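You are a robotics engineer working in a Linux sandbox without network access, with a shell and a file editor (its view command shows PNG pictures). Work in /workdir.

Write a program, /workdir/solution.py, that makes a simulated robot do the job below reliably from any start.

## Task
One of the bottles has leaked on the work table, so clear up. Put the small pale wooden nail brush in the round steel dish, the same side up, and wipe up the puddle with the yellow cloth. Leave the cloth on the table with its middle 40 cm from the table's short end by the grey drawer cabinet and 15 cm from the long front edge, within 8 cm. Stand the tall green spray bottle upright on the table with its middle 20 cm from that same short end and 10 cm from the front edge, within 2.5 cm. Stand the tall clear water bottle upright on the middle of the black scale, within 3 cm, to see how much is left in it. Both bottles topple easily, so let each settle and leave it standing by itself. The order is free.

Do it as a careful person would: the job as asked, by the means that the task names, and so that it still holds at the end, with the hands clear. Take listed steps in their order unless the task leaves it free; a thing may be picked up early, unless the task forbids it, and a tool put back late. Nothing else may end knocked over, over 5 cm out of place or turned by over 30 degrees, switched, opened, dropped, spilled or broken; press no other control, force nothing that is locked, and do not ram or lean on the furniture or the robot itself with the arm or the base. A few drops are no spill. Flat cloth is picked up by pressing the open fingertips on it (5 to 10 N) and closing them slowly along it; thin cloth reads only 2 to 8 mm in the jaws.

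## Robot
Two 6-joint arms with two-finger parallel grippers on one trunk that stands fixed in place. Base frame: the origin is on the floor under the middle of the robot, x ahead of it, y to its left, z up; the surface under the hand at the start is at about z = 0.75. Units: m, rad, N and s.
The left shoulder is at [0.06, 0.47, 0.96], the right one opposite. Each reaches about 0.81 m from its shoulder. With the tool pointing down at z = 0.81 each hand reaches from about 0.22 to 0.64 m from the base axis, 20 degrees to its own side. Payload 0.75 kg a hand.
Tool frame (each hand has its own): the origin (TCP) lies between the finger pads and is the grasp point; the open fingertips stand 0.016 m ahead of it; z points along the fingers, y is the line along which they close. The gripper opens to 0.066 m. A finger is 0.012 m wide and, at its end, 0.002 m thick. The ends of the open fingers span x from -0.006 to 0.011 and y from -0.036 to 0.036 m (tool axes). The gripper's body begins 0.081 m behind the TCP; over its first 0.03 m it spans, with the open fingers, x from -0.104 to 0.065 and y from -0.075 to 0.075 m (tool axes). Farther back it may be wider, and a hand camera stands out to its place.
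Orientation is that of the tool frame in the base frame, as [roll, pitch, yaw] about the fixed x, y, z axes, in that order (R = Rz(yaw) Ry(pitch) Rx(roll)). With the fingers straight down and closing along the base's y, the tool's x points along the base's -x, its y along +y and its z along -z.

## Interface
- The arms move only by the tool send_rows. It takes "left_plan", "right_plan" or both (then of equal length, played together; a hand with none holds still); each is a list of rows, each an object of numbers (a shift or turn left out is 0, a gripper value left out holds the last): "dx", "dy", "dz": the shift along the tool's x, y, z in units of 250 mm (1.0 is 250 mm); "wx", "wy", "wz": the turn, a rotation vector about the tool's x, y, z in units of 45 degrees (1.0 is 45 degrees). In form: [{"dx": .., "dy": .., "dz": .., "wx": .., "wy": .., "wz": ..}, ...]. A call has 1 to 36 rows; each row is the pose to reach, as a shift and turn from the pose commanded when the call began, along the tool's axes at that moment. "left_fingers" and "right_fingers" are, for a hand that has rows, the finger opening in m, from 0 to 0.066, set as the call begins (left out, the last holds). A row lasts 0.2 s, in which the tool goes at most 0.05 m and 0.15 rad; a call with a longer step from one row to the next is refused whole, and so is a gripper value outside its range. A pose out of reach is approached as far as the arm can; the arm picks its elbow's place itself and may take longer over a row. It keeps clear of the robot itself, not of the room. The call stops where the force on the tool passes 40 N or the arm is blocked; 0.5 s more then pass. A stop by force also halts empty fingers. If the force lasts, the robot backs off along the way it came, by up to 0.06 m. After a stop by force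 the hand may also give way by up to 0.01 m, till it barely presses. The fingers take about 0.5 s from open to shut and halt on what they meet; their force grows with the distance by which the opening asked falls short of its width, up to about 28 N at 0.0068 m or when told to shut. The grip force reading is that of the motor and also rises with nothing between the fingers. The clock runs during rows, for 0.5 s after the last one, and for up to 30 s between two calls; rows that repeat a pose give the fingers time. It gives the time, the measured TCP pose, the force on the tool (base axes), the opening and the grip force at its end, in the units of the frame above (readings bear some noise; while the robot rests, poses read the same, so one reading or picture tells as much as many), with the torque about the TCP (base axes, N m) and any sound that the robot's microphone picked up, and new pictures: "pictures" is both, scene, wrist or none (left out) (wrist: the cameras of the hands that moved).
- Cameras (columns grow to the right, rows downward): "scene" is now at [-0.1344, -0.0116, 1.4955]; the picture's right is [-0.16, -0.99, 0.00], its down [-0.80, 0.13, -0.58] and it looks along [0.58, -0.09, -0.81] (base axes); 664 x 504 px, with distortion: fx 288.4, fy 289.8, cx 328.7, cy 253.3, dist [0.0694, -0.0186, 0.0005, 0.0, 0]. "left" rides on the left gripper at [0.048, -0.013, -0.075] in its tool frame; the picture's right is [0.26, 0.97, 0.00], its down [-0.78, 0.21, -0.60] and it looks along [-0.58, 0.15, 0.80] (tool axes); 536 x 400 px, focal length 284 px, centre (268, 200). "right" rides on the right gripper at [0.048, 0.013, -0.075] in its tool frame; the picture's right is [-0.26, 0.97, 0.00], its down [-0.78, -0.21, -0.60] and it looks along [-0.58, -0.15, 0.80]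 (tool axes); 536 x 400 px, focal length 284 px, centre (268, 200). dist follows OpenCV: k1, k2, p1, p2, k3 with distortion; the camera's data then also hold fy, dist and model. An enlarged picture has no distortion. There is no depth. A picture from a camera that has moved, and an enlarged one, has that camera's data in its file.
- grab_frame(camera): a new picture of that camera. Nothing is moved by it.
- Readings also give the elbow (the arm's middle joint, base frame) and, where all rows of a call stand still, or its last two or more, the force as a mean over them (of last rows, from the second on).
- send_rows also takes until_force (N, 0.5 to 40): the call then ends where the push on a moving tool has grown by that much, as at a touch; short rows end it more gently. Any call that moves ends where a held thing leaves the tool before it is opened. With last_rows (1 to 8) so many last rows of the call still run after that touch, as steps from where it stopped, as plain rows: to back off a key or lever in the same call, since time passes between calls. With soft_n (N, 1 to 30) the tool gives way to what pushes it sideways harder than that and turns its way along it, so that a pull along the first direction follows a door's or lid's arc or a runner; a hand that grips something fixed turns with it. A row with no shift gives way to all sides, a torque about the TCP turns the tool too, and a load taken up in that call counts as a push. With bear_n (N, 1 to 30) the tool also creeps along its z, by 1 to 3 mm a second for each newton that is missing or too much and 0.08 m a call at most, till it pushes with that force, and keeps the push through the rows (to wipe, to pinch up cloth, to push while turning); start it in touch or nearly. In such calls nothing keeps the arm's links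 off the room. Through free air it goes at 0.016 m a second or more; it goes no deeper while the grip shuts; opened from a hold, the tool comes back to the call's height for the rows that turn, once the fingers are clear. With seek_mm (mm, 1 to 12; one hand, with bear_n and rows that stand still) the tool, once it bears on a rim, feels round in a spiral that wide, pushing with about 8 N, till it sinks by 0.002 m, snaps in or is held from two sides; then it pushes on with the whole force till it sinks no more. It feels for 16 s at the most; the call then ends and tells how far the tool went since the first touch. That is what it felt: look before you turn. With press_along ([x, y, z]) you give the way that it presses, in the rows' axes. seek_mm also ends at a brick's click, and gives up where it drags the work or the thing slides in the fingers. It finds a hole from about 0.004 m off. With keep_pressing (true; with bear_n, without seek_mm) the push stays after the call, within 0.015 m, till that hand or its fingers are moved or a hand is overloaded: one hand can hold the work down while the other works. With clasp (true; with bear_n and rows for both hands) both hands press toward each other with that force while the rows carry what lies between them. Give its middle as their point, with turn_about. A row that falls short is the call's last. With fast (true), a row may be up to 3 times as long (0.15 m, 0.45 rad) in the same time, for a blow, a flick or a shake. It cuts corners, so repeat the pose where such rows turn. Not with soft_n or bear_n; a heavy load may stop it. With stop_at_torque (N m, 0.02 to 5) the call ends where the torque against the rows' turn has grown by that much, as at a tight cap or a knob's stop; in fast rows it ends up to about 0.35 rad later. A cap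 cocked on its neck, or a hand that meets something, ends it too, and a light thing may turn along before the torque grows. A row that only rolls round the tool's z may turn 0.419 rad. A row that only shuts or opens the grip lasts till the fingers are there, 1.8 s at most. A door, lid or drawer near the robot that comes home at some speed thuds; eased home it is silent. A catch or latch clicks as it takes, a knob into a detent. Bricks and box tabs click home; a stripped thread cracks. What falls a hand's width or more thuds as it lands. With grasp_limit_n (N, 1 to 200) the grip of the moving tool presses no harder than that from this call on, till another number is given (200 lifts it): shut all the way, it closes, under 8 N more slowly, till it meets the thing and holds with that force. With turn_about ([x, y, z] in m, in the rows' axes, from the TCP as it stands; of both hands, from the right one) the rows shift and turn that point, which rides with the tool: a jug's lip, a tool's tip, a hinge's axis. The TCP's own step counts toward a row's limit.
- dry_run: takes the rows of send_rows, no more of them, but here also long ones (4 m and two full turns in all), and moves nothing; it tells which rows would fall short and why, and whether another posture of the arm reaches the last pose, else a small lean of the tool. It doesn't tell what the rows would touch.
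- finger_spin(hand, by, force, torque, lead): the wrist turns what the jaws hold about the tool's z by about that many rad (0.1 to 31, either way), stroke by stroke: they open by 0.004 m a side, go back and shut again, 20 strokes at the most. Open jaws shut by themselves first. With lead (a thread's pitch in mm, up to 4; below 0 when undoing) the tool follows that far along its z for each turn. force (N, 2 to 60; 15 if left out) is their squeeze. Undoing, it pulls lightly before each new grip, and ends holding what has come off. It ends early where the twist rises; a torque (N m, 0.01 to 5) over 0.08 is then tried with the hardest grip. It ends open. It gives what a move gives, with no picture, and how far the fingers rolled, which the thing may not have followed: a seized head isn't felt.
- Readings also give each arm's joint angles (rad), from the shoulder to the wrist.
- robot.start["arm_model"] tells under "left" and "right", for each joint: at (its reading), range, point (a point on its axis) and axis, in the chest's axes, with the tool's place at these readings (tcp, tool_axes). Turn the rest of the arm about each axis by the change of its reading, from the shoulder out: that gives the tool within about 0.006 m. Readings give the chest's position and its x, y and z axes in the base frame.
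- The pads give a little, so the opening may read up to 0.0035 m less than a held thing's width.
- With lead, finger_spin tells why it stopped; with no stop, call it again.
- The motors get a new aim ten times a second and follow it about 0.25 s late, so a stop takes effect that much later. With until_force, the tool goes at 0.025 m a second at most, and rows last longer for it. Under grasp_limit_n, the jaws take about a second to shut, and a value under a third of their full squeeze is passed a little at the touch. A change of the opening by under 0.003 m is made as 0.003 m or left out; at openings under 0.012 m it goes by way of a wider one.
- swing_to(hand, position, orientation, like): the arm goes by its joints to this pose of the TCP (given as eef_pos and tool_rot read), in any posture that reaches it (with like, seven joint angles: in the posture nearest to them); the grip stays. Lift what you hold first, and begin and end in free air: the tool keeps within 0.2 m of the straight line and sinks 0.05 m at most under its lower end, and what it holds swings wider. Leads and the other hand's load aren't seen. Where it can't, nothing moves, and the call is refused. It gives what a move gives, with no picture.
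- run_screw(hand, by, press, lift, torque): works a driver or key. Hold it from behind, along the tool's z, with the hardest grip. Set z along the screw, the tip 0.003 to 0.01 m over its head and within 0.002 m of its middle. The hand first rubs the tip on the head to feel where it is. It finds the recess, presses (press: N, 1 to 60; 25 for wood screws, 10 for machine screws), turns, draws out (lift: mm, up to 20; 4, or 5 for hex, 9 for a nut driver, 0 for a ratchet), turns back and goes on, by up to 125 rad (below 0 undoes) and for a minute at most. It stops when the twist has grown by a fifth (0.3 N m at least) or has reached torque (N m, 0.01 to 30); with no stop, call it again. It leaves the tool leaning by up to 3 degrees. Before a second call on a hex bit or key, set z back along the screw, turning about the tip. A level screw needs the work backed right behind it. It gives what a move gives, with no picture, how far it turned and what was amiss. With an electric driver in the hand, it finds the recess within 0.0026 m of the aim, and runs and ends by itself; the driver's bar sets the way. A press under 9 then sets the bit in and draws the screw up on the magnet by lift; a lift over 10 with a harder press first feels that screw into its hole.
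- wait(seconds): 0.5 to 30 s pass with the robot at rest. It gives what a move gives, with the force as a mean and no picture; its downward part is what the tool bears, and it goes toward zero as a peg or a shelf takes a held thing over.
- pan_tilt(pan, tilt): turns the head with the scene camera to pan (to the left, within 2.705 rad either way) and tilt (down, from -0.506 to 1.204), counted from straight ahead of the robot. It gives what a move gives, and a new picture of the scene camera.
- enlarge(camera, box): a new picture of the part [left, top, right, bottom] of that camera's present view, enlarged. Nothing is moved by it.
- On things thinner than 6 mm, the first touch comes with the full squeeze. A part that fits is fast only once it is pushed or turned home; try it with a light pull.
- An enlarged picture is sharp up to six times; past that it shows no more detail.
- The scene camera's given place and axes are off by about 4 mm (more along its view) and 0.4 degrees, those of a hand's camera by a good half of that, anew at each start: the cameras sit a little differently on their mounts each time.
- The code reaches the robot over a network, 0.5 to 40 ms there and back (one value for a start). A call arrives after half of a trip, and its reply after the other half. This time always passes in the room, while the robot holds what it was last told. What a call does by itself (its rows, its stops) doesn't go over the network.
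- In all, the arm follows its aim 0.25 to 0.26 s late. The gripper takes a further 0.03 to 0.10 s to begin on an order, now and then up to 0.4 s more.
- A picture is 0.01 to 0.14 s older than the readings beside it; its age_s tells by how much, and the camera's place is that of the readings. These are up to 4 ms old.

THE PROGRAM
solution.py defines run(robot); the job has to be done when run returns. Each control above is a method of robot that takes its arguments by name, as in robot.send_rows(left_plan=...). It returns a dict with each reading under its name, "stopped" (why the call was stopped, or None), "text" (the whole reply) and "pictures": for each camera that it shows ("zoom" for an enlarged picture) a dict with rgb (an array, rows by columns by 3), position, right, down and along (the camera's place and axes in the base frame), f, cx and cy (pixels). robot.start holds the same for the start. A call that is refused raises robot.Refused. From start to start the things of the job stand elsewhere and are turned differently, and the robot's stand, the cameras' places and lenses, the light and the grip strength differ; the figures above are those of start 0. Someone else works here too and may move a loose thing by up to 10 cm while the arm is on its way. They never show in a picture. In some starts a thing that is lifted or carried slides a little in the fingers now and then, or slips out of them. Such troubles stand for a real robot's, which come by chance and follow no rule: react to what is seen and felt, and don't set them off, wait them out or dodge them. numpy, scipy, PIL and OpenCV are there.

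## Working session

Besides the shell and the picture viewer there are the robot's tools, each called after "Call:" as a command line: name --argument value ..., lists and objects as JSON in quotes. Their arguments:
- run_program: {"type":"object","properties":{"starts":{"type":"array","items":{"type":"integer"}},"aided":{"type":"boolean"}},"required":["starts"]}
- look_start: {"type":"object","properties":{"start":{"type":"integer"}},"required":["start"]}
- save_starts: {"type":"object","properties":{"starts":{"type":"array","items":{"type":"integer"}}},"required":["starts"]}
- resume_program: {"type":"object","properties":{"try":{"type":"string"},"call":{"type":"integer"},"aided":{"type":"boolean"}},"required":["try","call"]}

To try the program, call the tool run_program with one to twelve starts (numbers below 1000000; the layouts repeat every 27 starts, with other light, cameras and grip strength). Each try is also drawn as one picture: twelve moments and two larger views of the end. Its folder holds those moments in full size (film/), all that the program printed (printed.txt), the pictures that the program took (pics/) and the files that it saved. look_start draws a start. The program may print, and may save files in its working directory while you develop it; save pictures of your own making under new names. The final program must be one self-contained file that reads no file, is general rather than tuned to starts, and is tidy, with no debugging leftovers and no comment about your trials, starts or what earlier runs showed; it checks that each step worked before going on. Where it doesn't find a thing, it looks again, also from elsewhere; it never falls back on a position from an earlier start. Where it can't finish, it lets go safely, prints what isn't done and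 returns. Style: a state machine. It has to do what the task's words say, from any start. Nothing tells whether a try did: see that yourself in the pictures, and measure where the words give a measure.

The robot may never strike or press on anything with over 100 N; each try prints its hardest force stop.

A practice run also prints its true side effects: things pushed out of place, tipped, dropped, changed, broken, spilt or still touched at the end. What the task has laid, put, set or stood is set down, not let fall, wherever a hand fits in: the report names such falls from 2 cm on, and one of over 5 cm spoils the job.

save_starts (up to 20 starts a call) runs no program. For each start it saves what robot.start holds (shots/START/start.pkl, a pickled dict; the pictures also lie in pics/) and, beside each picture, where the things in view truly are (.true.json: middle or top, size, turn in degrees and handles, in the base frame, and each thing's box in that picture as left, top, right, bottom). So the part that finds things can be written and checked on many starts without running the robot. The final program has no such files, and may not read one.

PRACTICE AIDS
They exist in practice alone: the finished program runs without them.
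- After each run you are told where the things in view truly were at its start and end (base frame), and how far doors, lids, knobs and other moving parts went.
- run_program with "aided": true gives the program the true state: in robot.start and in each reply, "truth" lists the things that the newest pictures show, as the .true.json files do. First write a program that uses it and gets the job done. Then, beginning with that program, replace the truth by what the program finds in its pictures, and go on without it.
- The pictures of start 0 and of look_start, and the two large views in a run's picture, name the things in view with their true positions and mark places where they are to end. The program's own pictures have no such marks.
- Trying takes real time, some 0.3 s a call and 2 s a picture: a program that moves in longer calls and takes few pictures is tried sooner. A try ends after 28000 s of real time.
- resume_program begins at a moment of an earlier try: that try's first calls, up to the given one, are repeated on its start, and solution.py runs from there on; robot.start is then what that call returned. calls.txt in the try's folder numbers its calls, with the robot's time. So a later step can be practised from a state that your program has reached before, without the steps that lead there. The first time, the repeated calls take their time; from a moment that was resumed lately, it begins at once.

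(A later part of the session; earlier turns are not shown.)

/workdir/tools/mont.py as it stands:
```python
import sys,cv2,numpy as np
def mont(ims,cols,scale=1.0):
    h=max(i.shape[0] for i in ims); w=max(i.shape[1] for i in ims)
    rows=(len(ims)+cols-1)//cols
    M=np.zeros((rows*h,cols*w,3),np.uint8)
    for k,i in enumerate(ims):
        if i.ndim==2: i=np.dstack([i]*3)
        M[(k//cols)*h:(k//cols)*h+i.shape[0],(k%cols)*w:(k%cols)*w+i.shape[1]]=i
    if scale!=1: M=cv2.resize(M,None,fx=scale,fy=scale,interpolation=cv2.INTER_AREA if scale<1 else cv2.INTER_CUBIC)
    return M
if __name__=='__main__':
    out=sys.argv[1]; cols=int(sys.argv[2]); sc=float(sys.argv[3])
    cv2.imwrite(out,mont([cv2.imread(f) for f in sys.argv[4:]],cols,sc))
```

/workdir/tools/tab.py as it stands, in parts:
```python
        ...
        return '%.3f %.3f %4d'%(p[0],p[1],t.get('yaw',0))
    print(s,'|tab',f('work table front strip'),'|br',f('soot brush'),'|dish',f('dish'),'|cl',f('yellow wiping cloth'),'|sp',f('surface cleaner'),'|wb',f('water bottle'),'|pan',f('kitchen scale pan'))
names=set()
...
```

View /workdir/v/a.png

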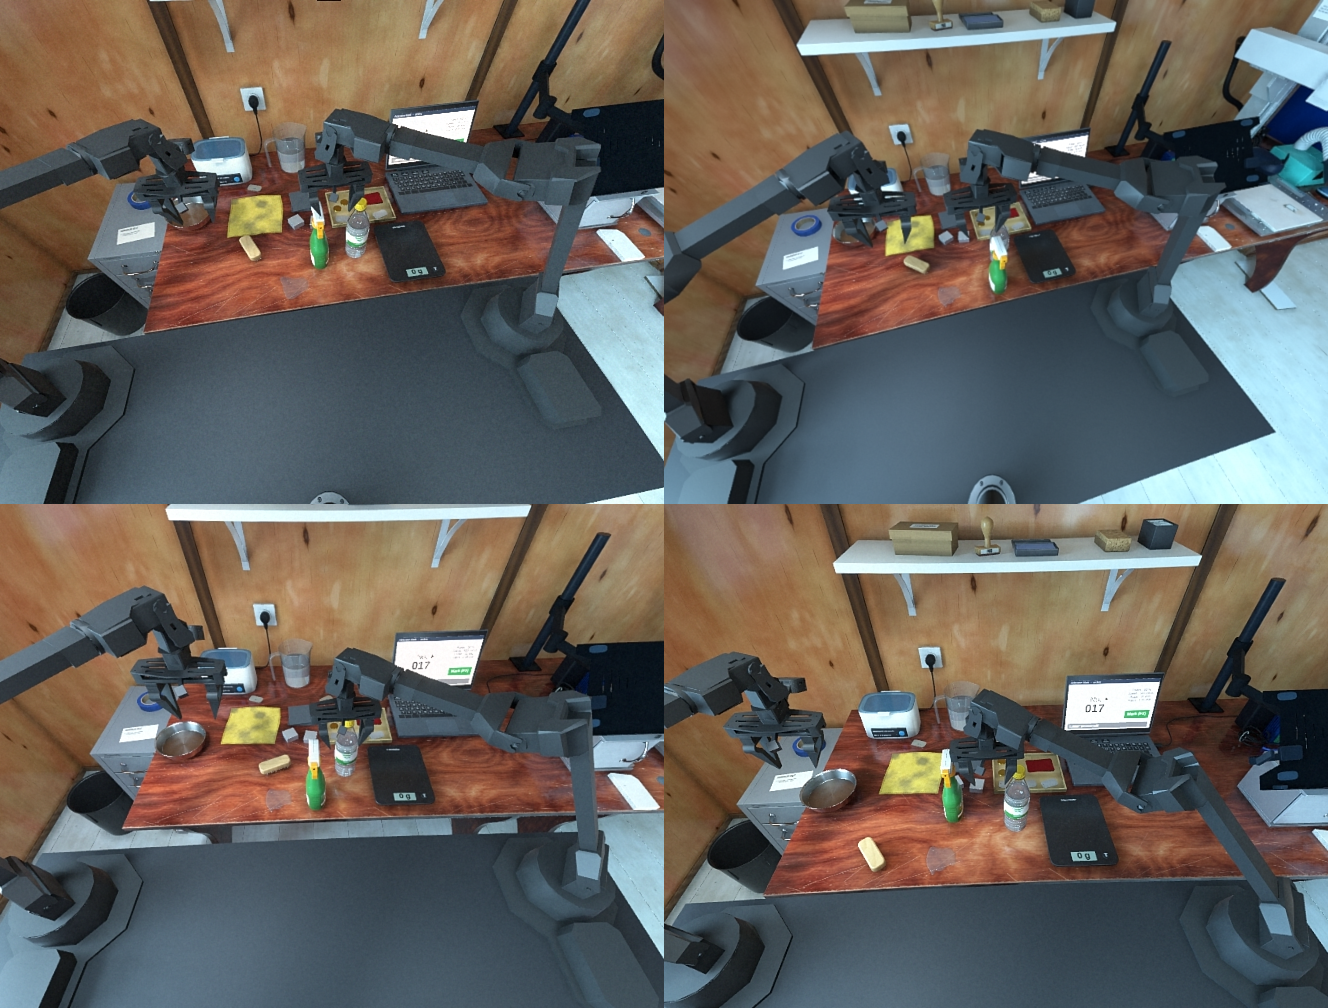

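View /workdir/v/b.png

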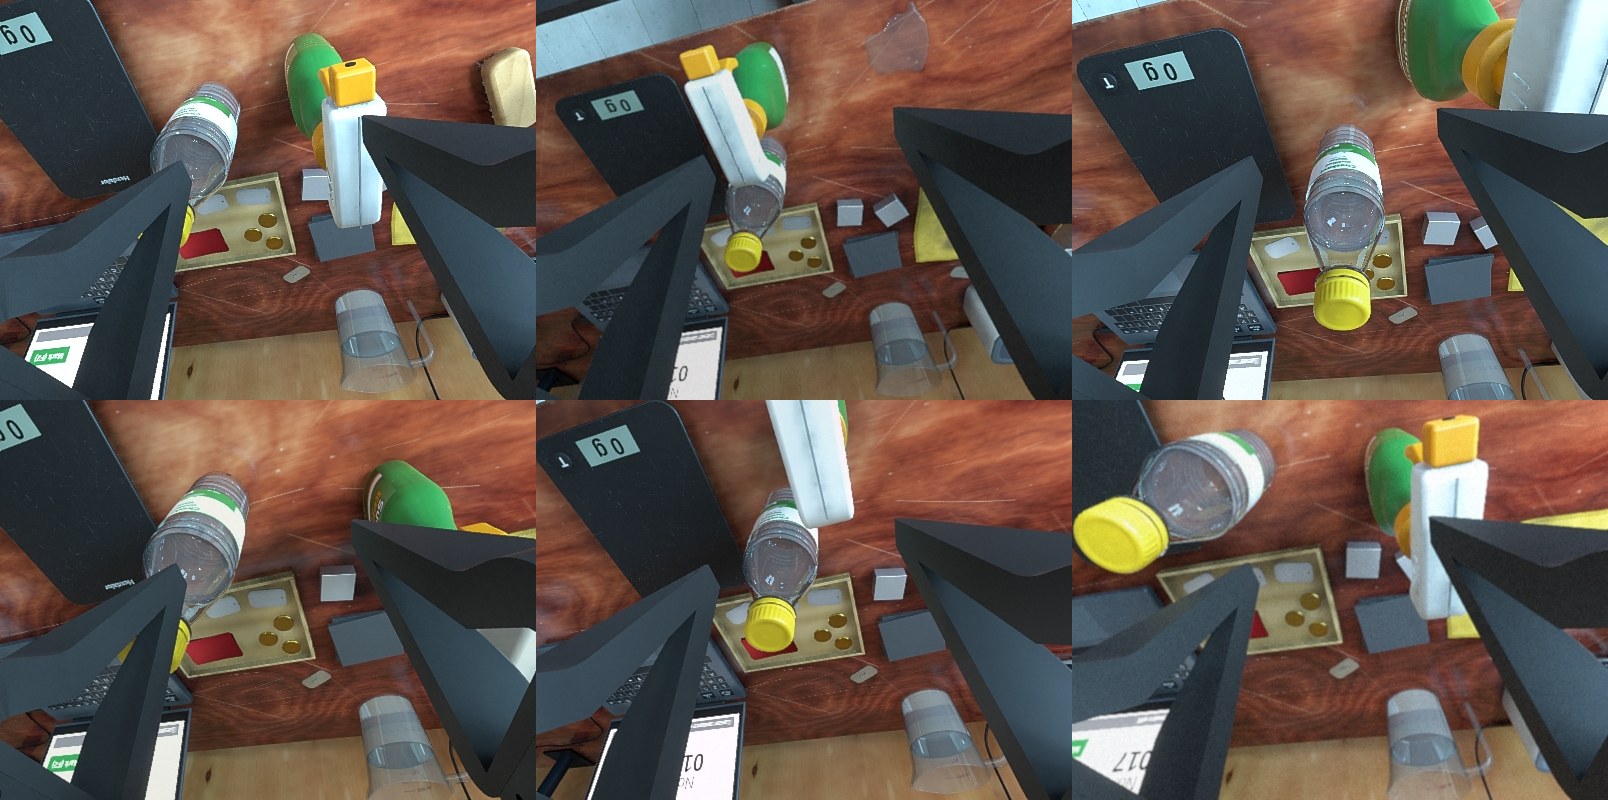

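```bash
cd /workdir; cat > tools/common.py <<'E'
import json,pickle,numpy as np,cv2
def load(s):
    d=pickle.load(open(f'/workdir/shots/{s}/start.pkl','rb'))
    T={}
    for c in ['scene','left','right']:
        for t in json.load(open(f'/workdir/shots/{s}/pics/000_{c}.true.json'))['things']:
            T.setdefault(t['name'],t)
    return d,T
def project(p,P):
    P=np.asarray(P,float)-p['position']
    z=P@p['along']; x=P@p['right']/z; y=P@p['down']/z
    if 'dist' in p:
        k1,k2,p1,p2,k3=p['dist']; r2=x*x+y*y
        k=1+k1*r2+k2*r2**2+k3*r2**3
        x,y=x*k+2*p1*x*y+p2*(r2+2*x*x), y*k+p1*(r2+2*y*y)+2*p2*x*y
    return np.stack([p['cx']+p['f']*x,p['cy']+p.get('fy',p['f'])*y],-1)
def top(p,x0,x1,y0,y1,z=0.75,res=0.002):
    xs=np.arange(x1,x0,-res); ys=np.arange(y1,y0,-res)
    X,Y=np.meshgrid(xs,ys,indexing='ij')
    uv=project(p,np.stack([X,Y,np.full_like(X,z)],-1)).astype(np.float32)
    return cv2.remap(p['rgb'],uv[...,0]-0.5,uv[...,1]-0.5,cv2.INTER_CUBIC)
E
python3 - <<'E'
import sys; sys.path.insert(0,'tools')
from common import *; from mont import mont
ims=[]
for s in range(27):
    d,T=load(s)
    c=np.array(T['yellow wiping cloth']['centre'])[:2]-[0.598,0.128]
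    im=top(d['pictures']['scene'],0.17+c[0],0.72+c[0],-0.45+c[1],0.47+c[1],res=0.002)[...,::-1].copy()
    cv2.putText(im,str(s),(5,20),0,0.7,(255,255,255),2)
    ims.append(im)
    p=d['pictures']['scene']; print(s,p['position'],p['f'],p['dist'],d['head pan, tilt'],d['left_eef_pos'],d['right_eef_pos'],d['pictures']['left']['f'],d['pictures']['left']['rgb'].shape,p['rgb'].shape)
cv2.imwrite('v/a.png',mont(ims[:16],4)); cv2.imwrite('v/b.png',mont(ims[16:],4))
E
```

```text
0 [-0.1344 -0.0116  1.4955] 288.4 [ 0.0694 -0.0186  0.0005  0.      0.    ] [-0.159, 0.948] [0.3589, 0.2152, 1.0096] [0.3382, -0.1045, 1.0106] 283.7 (400, 536, 3) (504, 664, 3)
1 [-1.2770e-01 -7.0000e-04  1.5035e+00] 241.4 [ 0.0694 -0.0186  0.0005  0.      0.    ] [-0.01, 0.845] [0.4192, 0.3506, 1.026] [0.28, -0.0756, 1.0549] 283.7 (400, 536, 3) (504, 664, 3)
2 [-0.1288 -0.0101  1.5026] 246.9 [ 0.0694 -0.0186  0.0005  0.      0.    ] [-0.129, 0.853] [0.397, 0.2035, 0.9801] [0.3455, -0.076, 1.027] 283.7 (400, 536, 3) (504, 664, 3)
3 [-0.1342 -0.019   1.4976] 250.2 [ 0.0694 -0.0186  0.0005  0.      0.    ] [-0.255, 0.918] [0.2722, 0.1002, 1.0792] [0.2718, -0.1006, 1.0635] 283.7 (400, 536, 3) (504, 664, 3)
4 [-0.1274 -0.01    1.5048] 281.7 [ 0.0694 -0.0186  0.0005  0.      0.    ] [-0.126, 0.826] [0.3601, 0.2129, 1.0612] [0.2823, -0.0639, 1.0542] 283.7 (400, 536, 3) (504, 664, 3)
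5 [-0.1296 -0.0034  1.5007] 301.2 [ 0.0694 -0.0186  0.0005  0.      0.    ] [-0.044, 0.878] [0.3448, 0.2364, 1.0835] [0.3489, -0.0559, 0.9789] 283.7 (400, 536, 3) (504, 664, 3)
6 [-0.1244 -0.0033  1.509 ] 322.3 [ 0.0694 -0.0186  0.0005  0.      0.    ] [-0.04, 0.777] [0.3505, 0.3717, 1.053] [0.3533, -0.0095, 0.9781] 283.7 (400, 536, 3) (504, 664, 3)
7 [-0.1347 -0.0135  1.4955] 283.1 [ 0.0694 -0.0186  0.0005  0.      0.    ] [-0.185, 0.948] [0.3657, 0.284, 1.048] [0.3414, -0.0937, 1.0003] 283.7 (400, 536, 3) (504, 664, 3)
8 [-0.1481 -0.0176  1.4831] 253.7 [ 0.0694 -0.0186  0.0005  0.      0.    ] [-0.291, 1.131] [0.3859, 0.1605, 0.9801] [0.3246, -0.141, 1.0192] 283.7 (400, 536, 3) (504, 664, 3)
9 [-0.1307 -0.008   1.4996] 323.7 [ 0.0694 -0.0186  0.0005  0.      0.    ] [-0.105, 0.892] [0.3333, 0.2533, 1.0972] [0.2881, -0.0333, 1.0434] 283.7 (400, 536, 3) (504, 664, 3)
10 [-0.131  -0.0096  1.4995] 331.2 [ 0.0694 -0.0186  0.0005  0.      0.    ] [-0.126, 0.894] [0.3602, 0.2134, 1.0315] [0.336, -0.1113, 1.0167] 283.7 (400, 536, 3) (504, 664, 3)
11 [-0.1291 -0.0094  1.5021] 334.0 [ 0.0694 -0.0186  0.0005  0.      0.    ] [-0.12, 0.86] [0.3405, 0.2443, 1.0979] [0.3524, -0.0298, 0.9787] 283.7 (400, 536, 3) (504, 664, 3)
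12 [-0.1327 -0.0111  1.4976] 323.0 [ 0.0694 -0.0186  0.0005  0.      0.    ] [-0.148, 0.92] [0.4444, 0.3861, 1.0508] [0.281, -0.0714, 1.0616] 283.7 (400, 536, 3) (504, 664, 3)
13 [-0.1362 -0.0031  1.4923] 314.1 [ 0.0694 -0.0186  0.0005  0.      0.    ] [-0.044, 0.991] [0.3405, 0.2872, 1.0569] [0.3503, -0.053, 1.0222] 283.7 (400, 536, 3) (504, 664, 3)
14 [-0.1245  0.0039  1.5088] 249.9 [ 0.0694 -0.0186  0.0005  0.      0.    ] [0.047, 0.778] [0.39, 0.3226, 1.0063] [0.3497, -0.0535, 0.9786] 283.7 (400, 536, 3) (504, 664, 3)
15 [-0.1354 -0.0057  1.4935] 313.5 [ 0.0694 -0.0186  0.0005  0.      0.    ] [-0.08, 0.976] [0.3094, 0.1741, 1.0777] [0.3372, -0.1082, 1.0116] 283.7 (400, 536, 3) (504, 664, 3)
16 [-0.1343 -0.0209  1.4982] 266.8 [ 0.0694 -0.0186  0.0005  0.      0.    ] [-0.279, 0.911] [0.3291, 0.1315, 1.057] [0.3327, -0.121, 1.0178] 283.7 (400, 536, 3) (504, 664, 3)
17 [-0.1371 -0.0086  1.4918] 290.5 [ 0.0694 -0.0186  0.0005  0.      0.    ] [-0.124, 0.998] [0.3556, 0.3129, 1.1002] [0.3532, -0.0223, 1.0033] 283.7 (400, 536, 3) (504, 664, 3)
18 [-0.1256 -0.0137  1.5087] 278.1 [ 0.0694 -0.0186  0.0005  0.      0.    ] [-0.166, 0.778] [0.3376, 0.2469, 1.1018] [0.2825, -0.0656, 1.0454] 283.7 (400, 536, 3) (504, 664, 3)
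19 [-0.1371 -0.0017  1.4913] 244.6 [ 0.0694 -0.0186  0.0005  0.      0.    ] [-0.024, 1.005] [0.3599, 0.3986, 1.0895] [0.3527, -0.037, 1.0093] 283.7 (400, 536, 3) (504, 664, 3)
20 [-0.1271 -0.0054  1.5046] 283.4 [ 0.0694 -0.0186  0.0005  0.      0.    ] [-0.068, 0.829] [0.4178, 0.3958, 1.0802] [0.2905, -0.005, 1.0444] 283.7 (400, 536, 3) (504, 664, 3)
21 [-0.1335 -0.0218  1.4995] 263.8 [ 0.0694 -0.0186  0.0005  0.      0.    ] [-0.288, 0.894] [0.327, 0.1376, 1.0423] [0.2675, -0.112, 1.0789] 283.7 (400, 536, 3) (504, 664, 3)
22 [-0.1351 -0.0113  1.4946] 328.2 [ 0.0694 -0.0186  0.0005  0.      0.    ] [-0.157, 0.96] [0.3742, 0.2719, 1.0442] [0.2849, -0.054, 1.0598] 283.7 (400, 536, 3) (504, 664, 3)
23 [-0.1359 -0.0087  1.4932] 255.9 [ 0.0694 -0.0186  0.0005  0.      0.    ] [-0.12, 0.979] [0.4167, 0.2631, 1.0397] [0.3449, -0.0771, 0.9794] 283.7 (400, 536, 3) (504, 664, 3)
24 [-0.1402 -0.0085  1.4885] 258.0 [ 0.0694 -0.0186  0.0005  0.      0.    ] [-0.127, 1.047] [0.3029, 0.1839, 1.0726] [0.3398, -0.0963, 0.9793] 283.7 (400, 536, 3) (504, 664, 3)
25 [-0.1373 -0.0063  1.4914] 262.1 [ 0.0694 -0.0186  0.0005  0.      0.    ] [-0.091, 1.005] [0.428, 0.3703, 1.0722] [0.3501, -0.0499, 0.9791] 283.7 (400, 536, 3) (504, 664, 3)
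26 [-0.1407 -0.0044  1.4877] 258.1 [ 0.0694 -0.0186  0.0005  0.      0.    ] [-0.068, 1.058] [0.4363, 0.4135, 1.0459] [0.352, -0.0309, 0.9784] 283.7 (400, 536, 3) (504, 664, 3)
```

View /workdir/v/a.png

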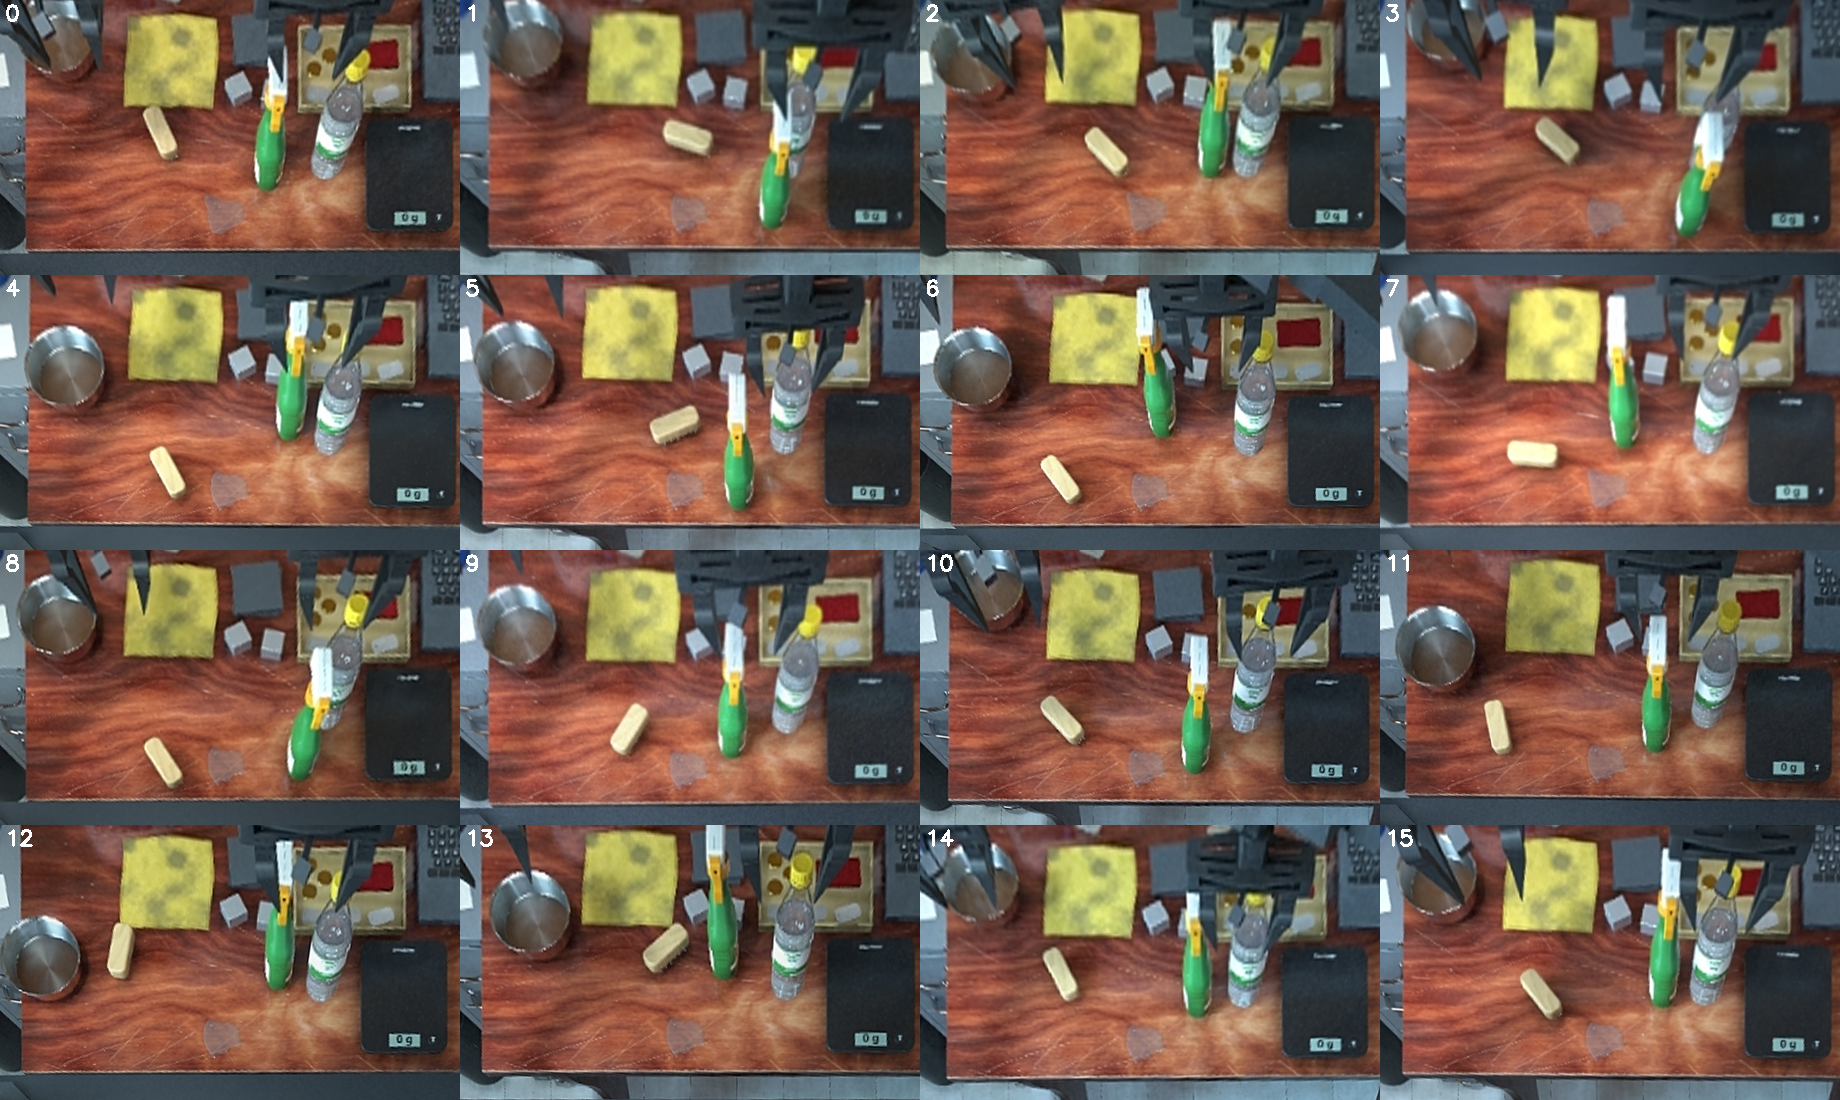

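View /workdir/v/b.png

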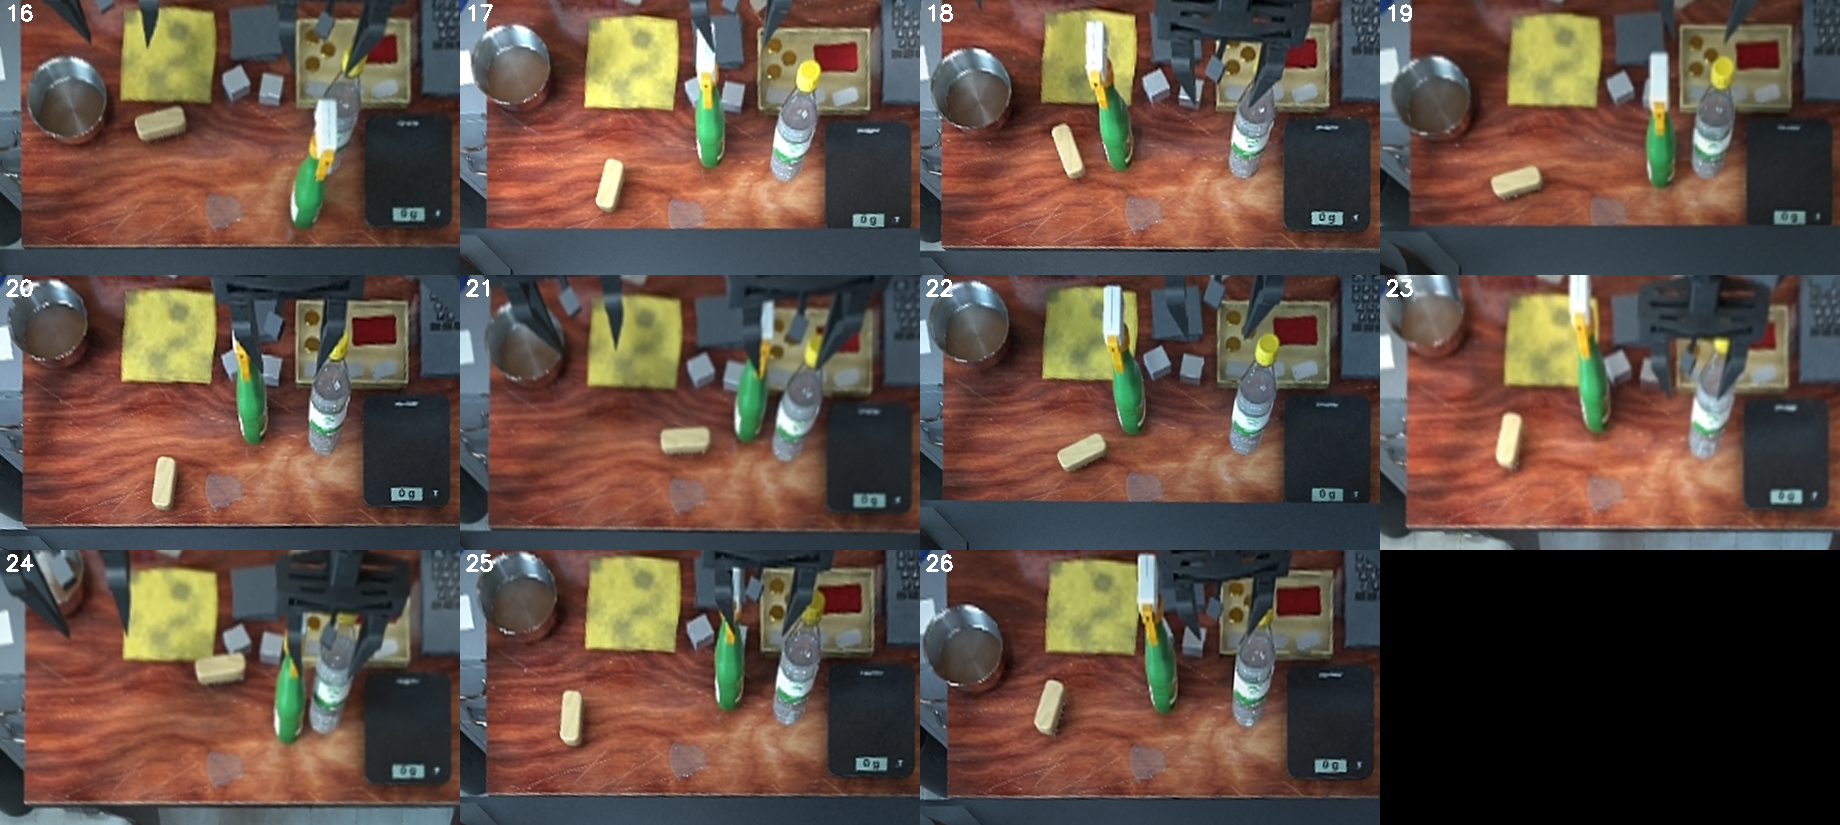

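```bash
cd /workdir; mkdir -p exp; cat > exp/base.py <<'E'
import pickle, time
import numpy as np
from scipy.spatial.transform import Rotation as Rot
DOWN=np.diag([-1.,1.,-1.])
def Rz(a): return Rot.from_euler('z',a).as_matrix()
def Ry(a): return Rot.from_euler('y',a).as_matrix()
def Rx(a): return Rot.from_euler('x',a).as_matrix()
class B:
    def __init__(s,robot):
        s.r=robot; s.last=dict(robot.start); s.log=[('start',{},dict(robot.start))]
    def call(s,name,**k):
        o=getattr(s.r,name)(**k)
        s.log.append((name,k,o))
        s.last.update({a:b for a,b in o.items()})
        return o
    def pose(s,h):
        return np.array(s.last[h+'_eef_pos']),Rot.from_euler('xyz',s.last[h+'_tool_rot']).as_matrix()
    def rows(s,h,p,R,step=0.035,n=None):
        p0,R0=s.pose(h)
        if R is None: R=R0
        d=R0.T@(np.array(p)-p0); w=Rot.from_matrix(R0.T@R).as_rotvec()
        n=n or int(max(1,np.ceil(np.linalg.norm(d)/step),np.ceil(np.linalg.norm(w)/0.13)))
        return [dict(zip(['dx','dy','dz','wx','wy','wz'],map(float,np.r_[d/0.25,w/(np.pi/4)]*(i+1)/n))) for i in range(n)]
    def go(s,h,p,R=None,step=0.035,hold=1,**k):
        rows=s.rows(h,p,R,step); rows+= [rows[-1]]*hold
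        o=s.call('send_rows',**{h+'_plan':rows},**k)
        p1,R1=s.pose(h)
        print(h,'to',np.round(p,3),'err mm',np.round((p1-p)*1e3,1),'deg',None if R is None else np.round(np.degrees(Rot.from_matrix(R1@R.T).as_rotvec()),2),'F',o[h+'_ft_force'],'gap',o[h+'_finger_gap'],o['stopped'],'t',o['time_s'])
        return o
    def save(s): pickle.dump(s.log,open('log.pkl','wb'))
E
cat exp/base.py > solution.py; cat >> solution.py <<'E'
def run(robot):
    b=B(robot)
    try:
        for h,sg in (('left',1),('right',-1)):
            p,R=b.pose(h)
            o=b.go(h,[p[0],p[1],1.10],DOWN)
            print(o['text'])
            b.go(h,[0.33,sg*0.42,1.12],DOWN)
        o=b.call('pan_tilt',pan=0.0,tilt=0.95); print(o['text'])
        o=b.call('enlarge',camera='scene',box=[150,170,480,340]); print(o['text'], o['pictures']['zoom']['rgb'].shape,{k:v for k,v in o['pictures']['zoom'].items() if k!='rgb'})
        o=b.call('enlarge',camera='scene',box=[150,180,330,330]); print(o['pictures']['zoom']['rgb'].shape,{k:v for k,v in o['pictures']['zoom'].items() if k!='rgb'})
        o=b.call('enlarge',camera='scene',box=[290,180,470,330])
        o=b.call('enlarge',camera='scene',box=[280,190,390,300])
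        o=b.call('dry_run',left_plan=b.rows('left',[0.24,0.05,0.77],DOWN,n=10)); print(o['text'],[k for k in o])
        o=b.call('dry_run',left_plan=b.rows('left',[0.18,0.05,0.77],DOWN,n=10)); print(o['text'])
        o=b.call('dry_run',left_plan=b.rows('left',[0.75,0.3,0.77],DOWN,n=10)); print(o['text'])
        b.go('left',[0.35,0.25,1.05],DOWN,pictures='wrist')
        b.go('left',[0.35,0.25,0.92],DOWN,pictures='wrist')
        b.go('left',[0.35,0.25,0.92],DOWN,pictures='wrist')
        b.go('left',[0.35,0.25,0.92],Rz(-1.5)@DOWN,pictures='both')
        b.go('left',[0.35,0.25,0.92],Rz(-3.0)@DOWN,pictures='both')
        b.go('left',[0.35,0.25,1.05],Rz(-1.5)@DOWN,pictures='wrist')
        b.go('left',[0.33,0.02,1.05],Rz(-1.5)@DOWN,pictures='wrist')
        b.go('left',[0.33,0.42,1.12],DOWN,pictures='wrist')
        b.go('right',[0.36,-0.3,1.05],DOWN,pictures='wrist')
        b.go('right',[0.37,-0.18,1.05],DOWN,pictures='wrist')
        b.go('right',[0.37,-0.065,1.05],DOWN,pictures='wrist')
        b.go('right',[0.37,-0.33,1.05],Rz(1.5)@DOWN,pictures='wrist')
        b.go('right',[0.35,-0.33,0.95],Rz(1.5)@Ry(-0.5)@DOWN,pictures='both')
    finally:
        b.save()
E
```

```text
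(no output)
```

Call:
run_program --starts '[0]' --aided true

```text
start 0: the program ran to its end; ended at 36 s after 25 calls; force stops 0; side effects: none; picture: runs/004_start0/film.png
truly, at the start (base frame, m): soot brush middle [0.438, 0.143, 0.767], turned 25.0 degrees; dish top [0.614, 0.338, 0.764], turned 39.0 degrees; yellow wiping cloth middle [0.598, 0.128, 0.751], its own corners [[0.509, 0.221, 0.751], [0.504, 0.044, 0.752], [0.681, 0.037, 0.751], [0.687, 0.214, 0.751]], 100% lying open; work table front strip top [0.35, -0.14, 0.75], turned -90.0 degrees; surface cleaner middle [0.37, -0.065, 0.862], turned 0.0 degrees; water bottle middle [0.39, -0.18, 0.856], turned -90.0 degrees; kitchen scale pan top [0.378, -0.34, 0.768], turned -90.0 degrees; surface cleaner trigger middle [0.339, -0.065, 0.93], turned to -0.0 degrees (shut 0.0, open 20.0); lid middle [0.39, -0.18, 0.96], turned -90.0 degrees; aluminium block middle [0.522, -0.075, 0.76], turned -101.0 degrees; steel tag middle [0.527, -0.167, 0.755], turned -99.0 degrees; aluminium block middle [0.534, -0.007, 0.76], turned -63.0 degrees; steel tag middle [0.527, -0.233, 0.755], turned -84.0 degrees; kitchen scale middle [0.36, -0.34, 0.759], turned -90.0 degrees; brass disc middle [0.577, -0.157, 0.755], turned -90.0 degrees; steel tag middle [0.527, -0.299, 0.755], turned -73.0 degrees
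truly, at the end (base frame, m): soot brush middle [0.438, 0.143, 0.767], turned 25.0 degrees; dish top [0.614, 0.338, 0.764], turned 39.0 degrees; yellow wiping cloth middle [0.598, 0.128, 0.751], its own corners [[0.509, 0.221, 0.751], [0.504, 0.044, 0.752], [0.681, 0.037, 0.751], [0.687, 0.214, 0.751]], 100% lying open; work table front strip top [0.35, -0.14, 0.75], turned -90.0 degrees; surface cleaner middle [0.37, -0.065, 0.862], turned 0.0 degrees; water bottle middle [0.39, -0.18, 0.856], turned -90.0 degrees; kitchen scale pan top [0.378, -0.34, 0.768], turned -90.0 degrees; lid middle [0.39, -0.18, 0.96], turned -90.0 degrees; kitchen scale middle [0.36, -0.34, 0.759], turned -90.0 degrees; kitchen scale tare button middle [0.274, -0.395, 0.769], slid to -0.0 (shut 0.0, open 0.002); steel tag middle [0.527, -0.299, 0.755], turned -73.0 degrees; surface cleaner trigger middle [0.339, -0.065, 0.93], turned to -0.0 degrees (shut 0.0, open 20.0); steel tag middle [0.527, -0.233, 0.755], turned -84.0 degrees; steel tag middle [0.527, -0.167, 0.755], turned -99.0 degrees; tray of blanks middle [0.575, -0.235, 0.757], turned -90.0 degrees; red anodised card middle [0.605, -0.28, 0.755], turned -85.0 degrees
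truly, parts that move: surface cleaner trigger turns from 0 (shut) to 20 (open) degrees: -0 at the start, -0 to -0 on the way, -0 at the end; kitchen scale tare button slides from 0 (shut) to 2 (open) mm: -0 at the start, -0 to -0 on the way, -0 at the end; tray side clamp slides from 0 (shut) to 64 (open) mm: 0 at the start, 0 to 0 on the way, 0 at the end; bath start button slides from 0 (shut) to 2 (open) mm: -0 at the start, -0 to -0 on the way, -0 at the end
n f, cx and cy of its own (504, 664, 3) {'position': array([-0.1335, -0.    ,  1.4955]), 'right': array([-2.e-04, -1.e+00,  0.e+00]), 'down': array([-8.123e-01,  2.000e-04, -5.832e-01]), 'along': array([ 5.832e-01, -1.000e-04, -8.123e-01]), 'f': 592.2, 'cx': 358.5, 'cy': 248.8, 'age_s': 0.041}
(504, 664, 3) {'position': array([-0.1335, -0.    ,  1.4955]), 'right': array([-2.e-04, -1.e+00,  0.e+00]), 'down': array([-8.123e-01,  2.000e-04, -5.832e-01]), 'along': array([ 5.832e-01, -1.000e-04, -8.123e-01]), 'f': 978.8, 'cx': 626.1, 'cy': 246.5, 'age_s': 0.027}
every row is in reach ['stopped', 'text', 'every row is in reach', 'truth', 'pictures']
left hand would fall short: row 10 (row 10: the arm would meet the robot's body; short by 0.042 m and 0.0 rad; no clear posture reaches the last pose from here)
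left hand would fall short: row 8, 9, 10 (row 8: joint 2 at its end (1 is at the shoulder); short by 0.034 m and 0.0 rad; no clear posture reaches the last pose from here)
left to [0.35 0.25 1.05] err mm [-4.5  1.9  1.7] deg [-0.09 -0.4  -0.02] F [-10.5, 9.9, -6.3] gap 0.0661 None t 10.2
left to [0.35 0.25 0.92] err mm [ 3. -4.  7.] deg [-0.38 -0.8  -0.03] F [2.7, -0.9, 7.4] gap 0.0661 None t 11.7
left to [0.35 0.25 0.92] err mm [-0.3 -1.3  0.8] deg [ 0.21 -0.11  0.02] F [2.3, -1.1, 7.2] gap 0.0661 None t 12.6
left to [0.35 0.25 0.92] err mm [ 0.3  2.1 -2.6] deg [0.03 0.44 0.02] F [-4.9, 2.7, 1.9] gap 0.0661 None t 15.7
left to [0.35 0.25 0.92] err mm [ 0.4  2.1 -3.2] deg [0.17 0.26 0.31] F [-6.6, 4.5, -1.4] gap 0.0661 None t 18.8
left to [0.35 0.25 1.05] err mm [  0.6  -1.1 -11.1] deg [ 1.22  1.49 -0.65] F [0.5, 0.9, -8.9] gap 0.0661 None t 21.9
left to [0.33 0.02 1.05] err mm [ 0.1  1.5 13.2] deg [-0.91 -1.71  0.04] F [4.3, -6.3, 5.7] gap 0.0661 None t 24.1
left to [0.33 0.42 1.12] err mm [ 2.6 -2.4 -5. ] deg [-0.38  0.69 -0.09] F [13.9, -3.3, 7.2] gap 0.0661 None t 27.2
right to [ 0.36 -0.3   1.05] err mm [-3.6 -4.   2.6] deg [-0.38  0.11  0.03] F [-10.2, -7.3, -6.1] gap 0.0661 None t 28.7
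right to [ 0.37 -0.18  1.05] err mm [4.  2.  0.8] deg [-0.32 -0.52  0.2 ] F [-12.3, -13.6, -8.7] gap 0.0661 None t 30.2
right to [ 0.37  -0.065  1.05 ] err mm [0.4 1.5 0.8] deg [-0.21 -0.23 -0.21] F [-15.7, -21.9, -12.3] gap 0.0661 None t 31.7
right to [ 0.37 -0.33  1.05] err mm [ 0.   2.9 -8. ] deg [0.25 1.11 0.15] F [12.0, 6.9, 3.7] gap 0.0661 None t 34.8
right to [ 0.35 -0.33  0.95] err mm [0.8 0.1 3.6] deg [ 0.31 -0.5   0.11] F [8.6, 2.5, 2.1] gap 0.0661 None t 36.3
```

```bash
cd /workdir; ls runs/004_start0 runs/004_start0/pics runs/004_start0/film; head -c 3500 runs/004_start0/printed.txt; cat runs/004_start0/calls.txt
```

```text
runs/004_start0:
calls.txt
film
film.png
log.pkl
pics
printed.txt
solution.py

runs/004_start0/film:
00_0s.png
01_7s.png
02_7s.png
03_8s.png
04_16s.png
05_19s.png
06_19s.png
07_24s.png
08_30s.png
09_36s.png
10_36s.png
11_36s.png

runs/004_start0/pics:
000_left.json
000_left.png
000_right.json
000_right.png
000_scene.json
000_scene.png
006_scene.json
006_scene.png
007_zoom.json
007_zoom.png
008_zoom.json
008_zoom.png
009_zoom.json
009_zoom.png
010_zoom.json
010_zoom.png
014_left.json
014_left.png
015_left.json
015_left.png
016_left.json
016_left.png
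017_left.json
017_left.png
017_scene.json
017_scene.png
018_left.json
018_left.png
018_scene.json
018_scene.png
019_left.json
019_left.png
020_left.json
020_left.png
022_left.json
022_left.png
023_right.json
023_right.png
024_right.json
024_right.png
026_right.json
026_right.png
027_right.json
027_right.png
028_right.json
028_right.png
028_scene.json
028_scene.png
left to [0.359 0.215 1.1  ] err mm [-0.3 -0.2 -4.5] deg [ 0.32  0.4  -0.02] F [-7.6, 5.0, -9.4] gap 0.0661 None t 1.3
time_s: 1.3
left_eef_pos: [0.3586, 0.215, 1.0955]
left_tool_rot: [3.136, -0.007, -3.142]
left_ft_force: [-7.6, 5.0, -9.4]
left_ft_torque: [-0.12, -0.32, 0.06]
left_finger_gap: 0.0661
left_gripper_force: 0.0
left_joint angles: [0.705, 0.129, 0.0, 1.288, 0.002, 1.733, 0.705]
left_elbow: [0.134, 0.4073, 1.25]
right_eef_pos: [0.3381, -0.1047, 1.0107]
right_tool_rot: [-3.131, -0.009, -3.141]
right_ft_force: [-2.6, -2.8, -2.4]
right_ft_torque: [0.22, -0.3, 0.0]
right_finger_gap: 0.0661
right_gripper_force: 0.1
right_joint angles: [0.92, 0.363, 0.0, 1.237, 0.0, 1.555, 0.92]
right_elbow: [0.1579, -0.341, 1.2189]
left joints allow a turn about the tool's z of: [3.665, -2.269]
chest position: [0.0, -0.0001, 0.96]
chest axes: [[1.0, 0.0, 0.0], [0.0, 1.0, 0.0], [0.0, 0.0, 1.0]]
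head pan, tilt: [-0.159, 0.948]
left to [0.33 0.42 1.12] err mm [3.  1.4 0.6] deg [-0.61 -0.12  0.09] F [14.2, -3.6, 8.0] gap 0.0661 None t 3.2
right to [ 0.338 -0.105  1.1  ] err mm [-1.  -1.3  2.4] deg [ 0.26 -0.23 -0.03] F [-12.9, -16.9, -13.4] gap 0.0661 None t 4.5
time_s: 4.5
left_eef_pos: [0.3327, 0.4215, 1.1205]
left_tool_rot: [-3.131, 0.002, -3.14]
left_ft_force: [12.5, -3.5, 6.8]
left_ft_torque: [0.07, -0.32, 0.06]
left_finger_gap: 0.0661
left_gripper_force: 0.0
left_joint angles: [0.168, -0.257, 0.0, 1.642, 0.01, 1.752, 0.171]
left_elbow: [0.0421, 0.473, 1.2651]
right_eef_pos: [0.3371, -0.106, 1.1024]
right_tool_rot: [3.137, 0.004, 3.141]
right_ft_force: [-12.9, -16.9, -13.4]
right_ft_torque: [0.25, -0.3, -0.01]
right_finger_gap: 0.0661
right_gripper_force: 0.2
right_joint angles: [0.92, 0.391, 0.0, 0.885, 0.0, 1.861, 0.92]
right_elbow: [0.1619, -0.3351, 1.215]
right joints allow a turn about the tool's z of: [2.094, -3.84]
chest position: [0.0, -0.0001, 0.96]
chest axes: [[1.0, 0.0, 0.0], [0.0, 1.0, 0.0], [0.0, 0.0, 1.0]]
head pan, tilt: [-0.159, 0.948]
right to [ 0.33 -0.42  1.12] err mm [ 3.4  0.8 -5.4] deg [ 0.72  0.4  -0.04] F [11.4, 3.5, 5.0] gap 0.0661 None t 7.0
time_s: 8.2
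left_eef_pos: [0.3322, 0.4216, 1.1204]
left_tool_rot: [-3.131, 0.0, -3.14]
left_ft_force: [11.5, -3.2, 4.1]
left_ft_torque: [0.05, -0.27, 0.07]
left_finger_gap: 0.0661
left_gripper_force: 0.0
left_joint angles: [0.168, -0.258, 0.0, 1.646, 0.012, 1.754, 0.171]
left_elbow: [0.0409, 0.4729, 1.2649]
right_eef_pos: [0.3332, -0.4193, 1.1145]
right_tool_rot: [3.129, -0.007, 3.141]
right_ft_force: [12.3, 2.8, 5.8]
right_ft_torque: [-0.02, -0.35, -0.06]
right_finger_gap: 0.0661
right_gripper_force: 0.0
right_joint angles: [0.173, -0.251, 0.0, 1.66, 0.014, 1.74, 0.175]
right_elbow: [0.0432, -0.473, 1.2649]
chest position: [0.0, -0.0001, 0.96]
chest axes: [[1.0, 0.0, 0.0], [0.0, 1.0, 0.0], [0.0, 0.0, 1.0]]
head pan, tilt: [0.0, 0.948]
2.05 times; it has an f, cx and cy of its own (504, 664, 3) {'position': array([-0.1335, -0.    ,  1.4955]), 'right': array([-2.e-04, -1.e+00,  0.e+00]), 'down': array([-8.123e-01,  2.000e-04, -5.832e-01]), 'along': array([ 5.832e-01, -1.000e-04, -8.123e-01]), 'f': 592.2, 'cx': 358.5, 'cy': 248.8, 'age_s': 0.041}
(504, 664, 3) {'position': array([-0.1335, -0.    ,  1.4955]), 'right': array([-2.e-04, -1.e+00,  0.e+00]), 'down': array([-8.123e-01,  2.000e-04, -5.832e-01]), 'along': array([ 5.832e-01, -1.000e-04, -8.123e-01]), 'f': 978.8, 'cx': 626.1, 'cy': 246.5, 'age_s': 0.027}
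every row is in reach ['stopped', 'text', 'every row is in reach', 'truth', 1 1.3 s send_rows
2 3.2 s send_rows
3 4.5 s send_rows
4 7.0 s send_rows
5 8.2 s pan_tilt
6 8.2 s enlarge
7 8.2 s enlarge
8 8.2 s enlarge
9 8.2 s enlarge
10 8.2 s dry_run
11 8.2 s dry_run
12 8.2 s dry_run
13 10.2 s send_rows
14 11.7 s send_rows
15 12.6 s send_rows
16 15.7 s send_rows
17 18.8 s send_rows
18 21.9 s send_rows
19 24.1 s send_rows
20 27.2 s send_rows
21 28.7 s send_rows
22 30.2 s send_rows
23 31.7 s send_rows
24 34.8 s send_rows
25 36.3 s send_rows
```

View /workdir/runs/004_start0/film.png

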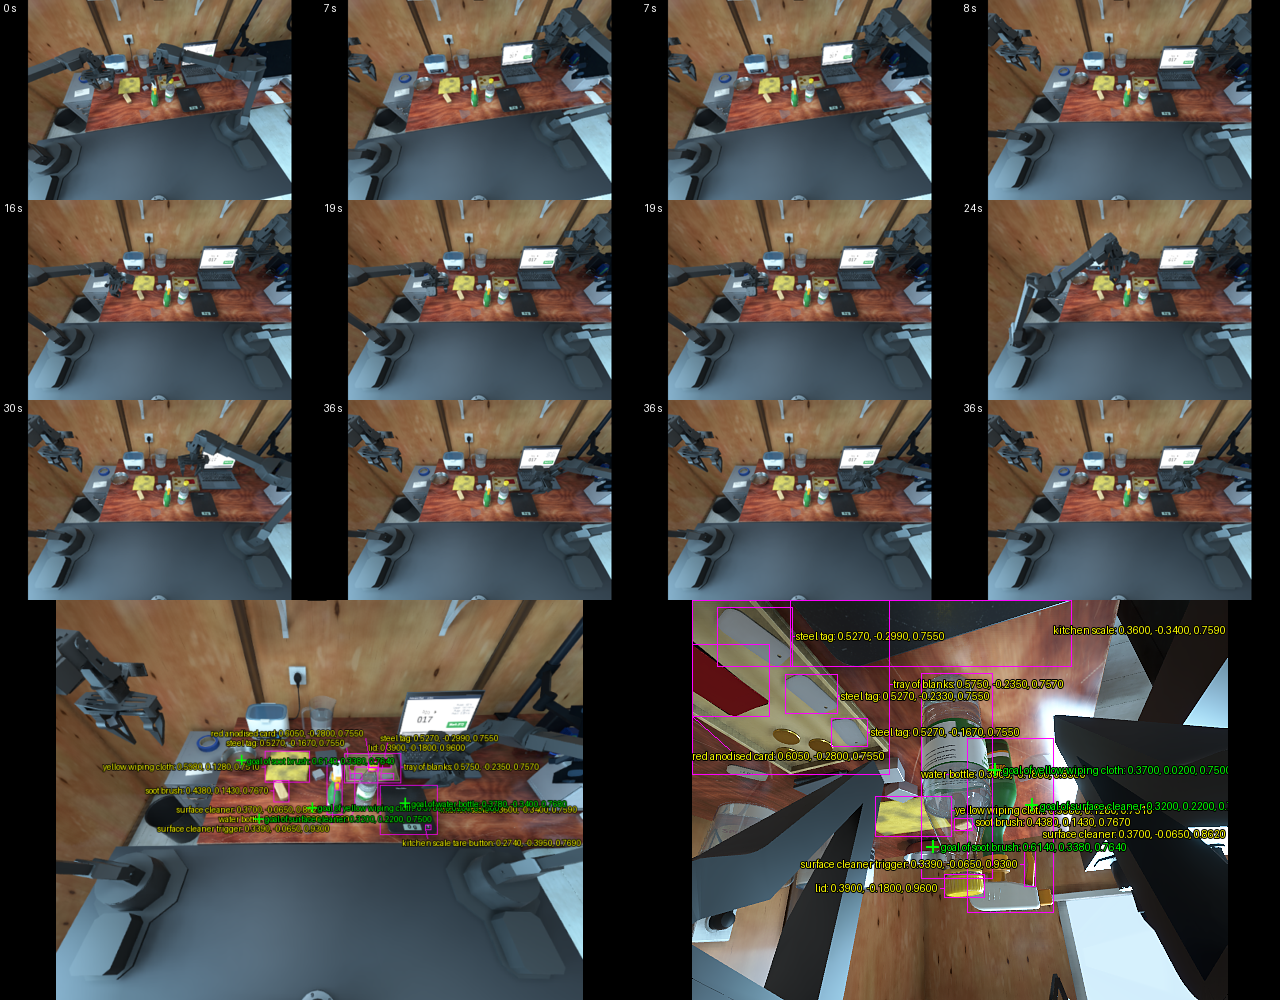

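```bash
cd /workdir; P=runs/004_start0/pics; python3 tools/mont.py v/a.png 2 1 $P/007_zoom.png $P/008_zoom.png $P/009_zoom.png $P/010_zoom.png;  python3 tools/mont.py v/b.png 3 1 $P/01[45789]_left.png $P/020_left.png $P/02[3468]_right.png $P/027_right.png $P/022_left.png
```

```text
(no output)
```

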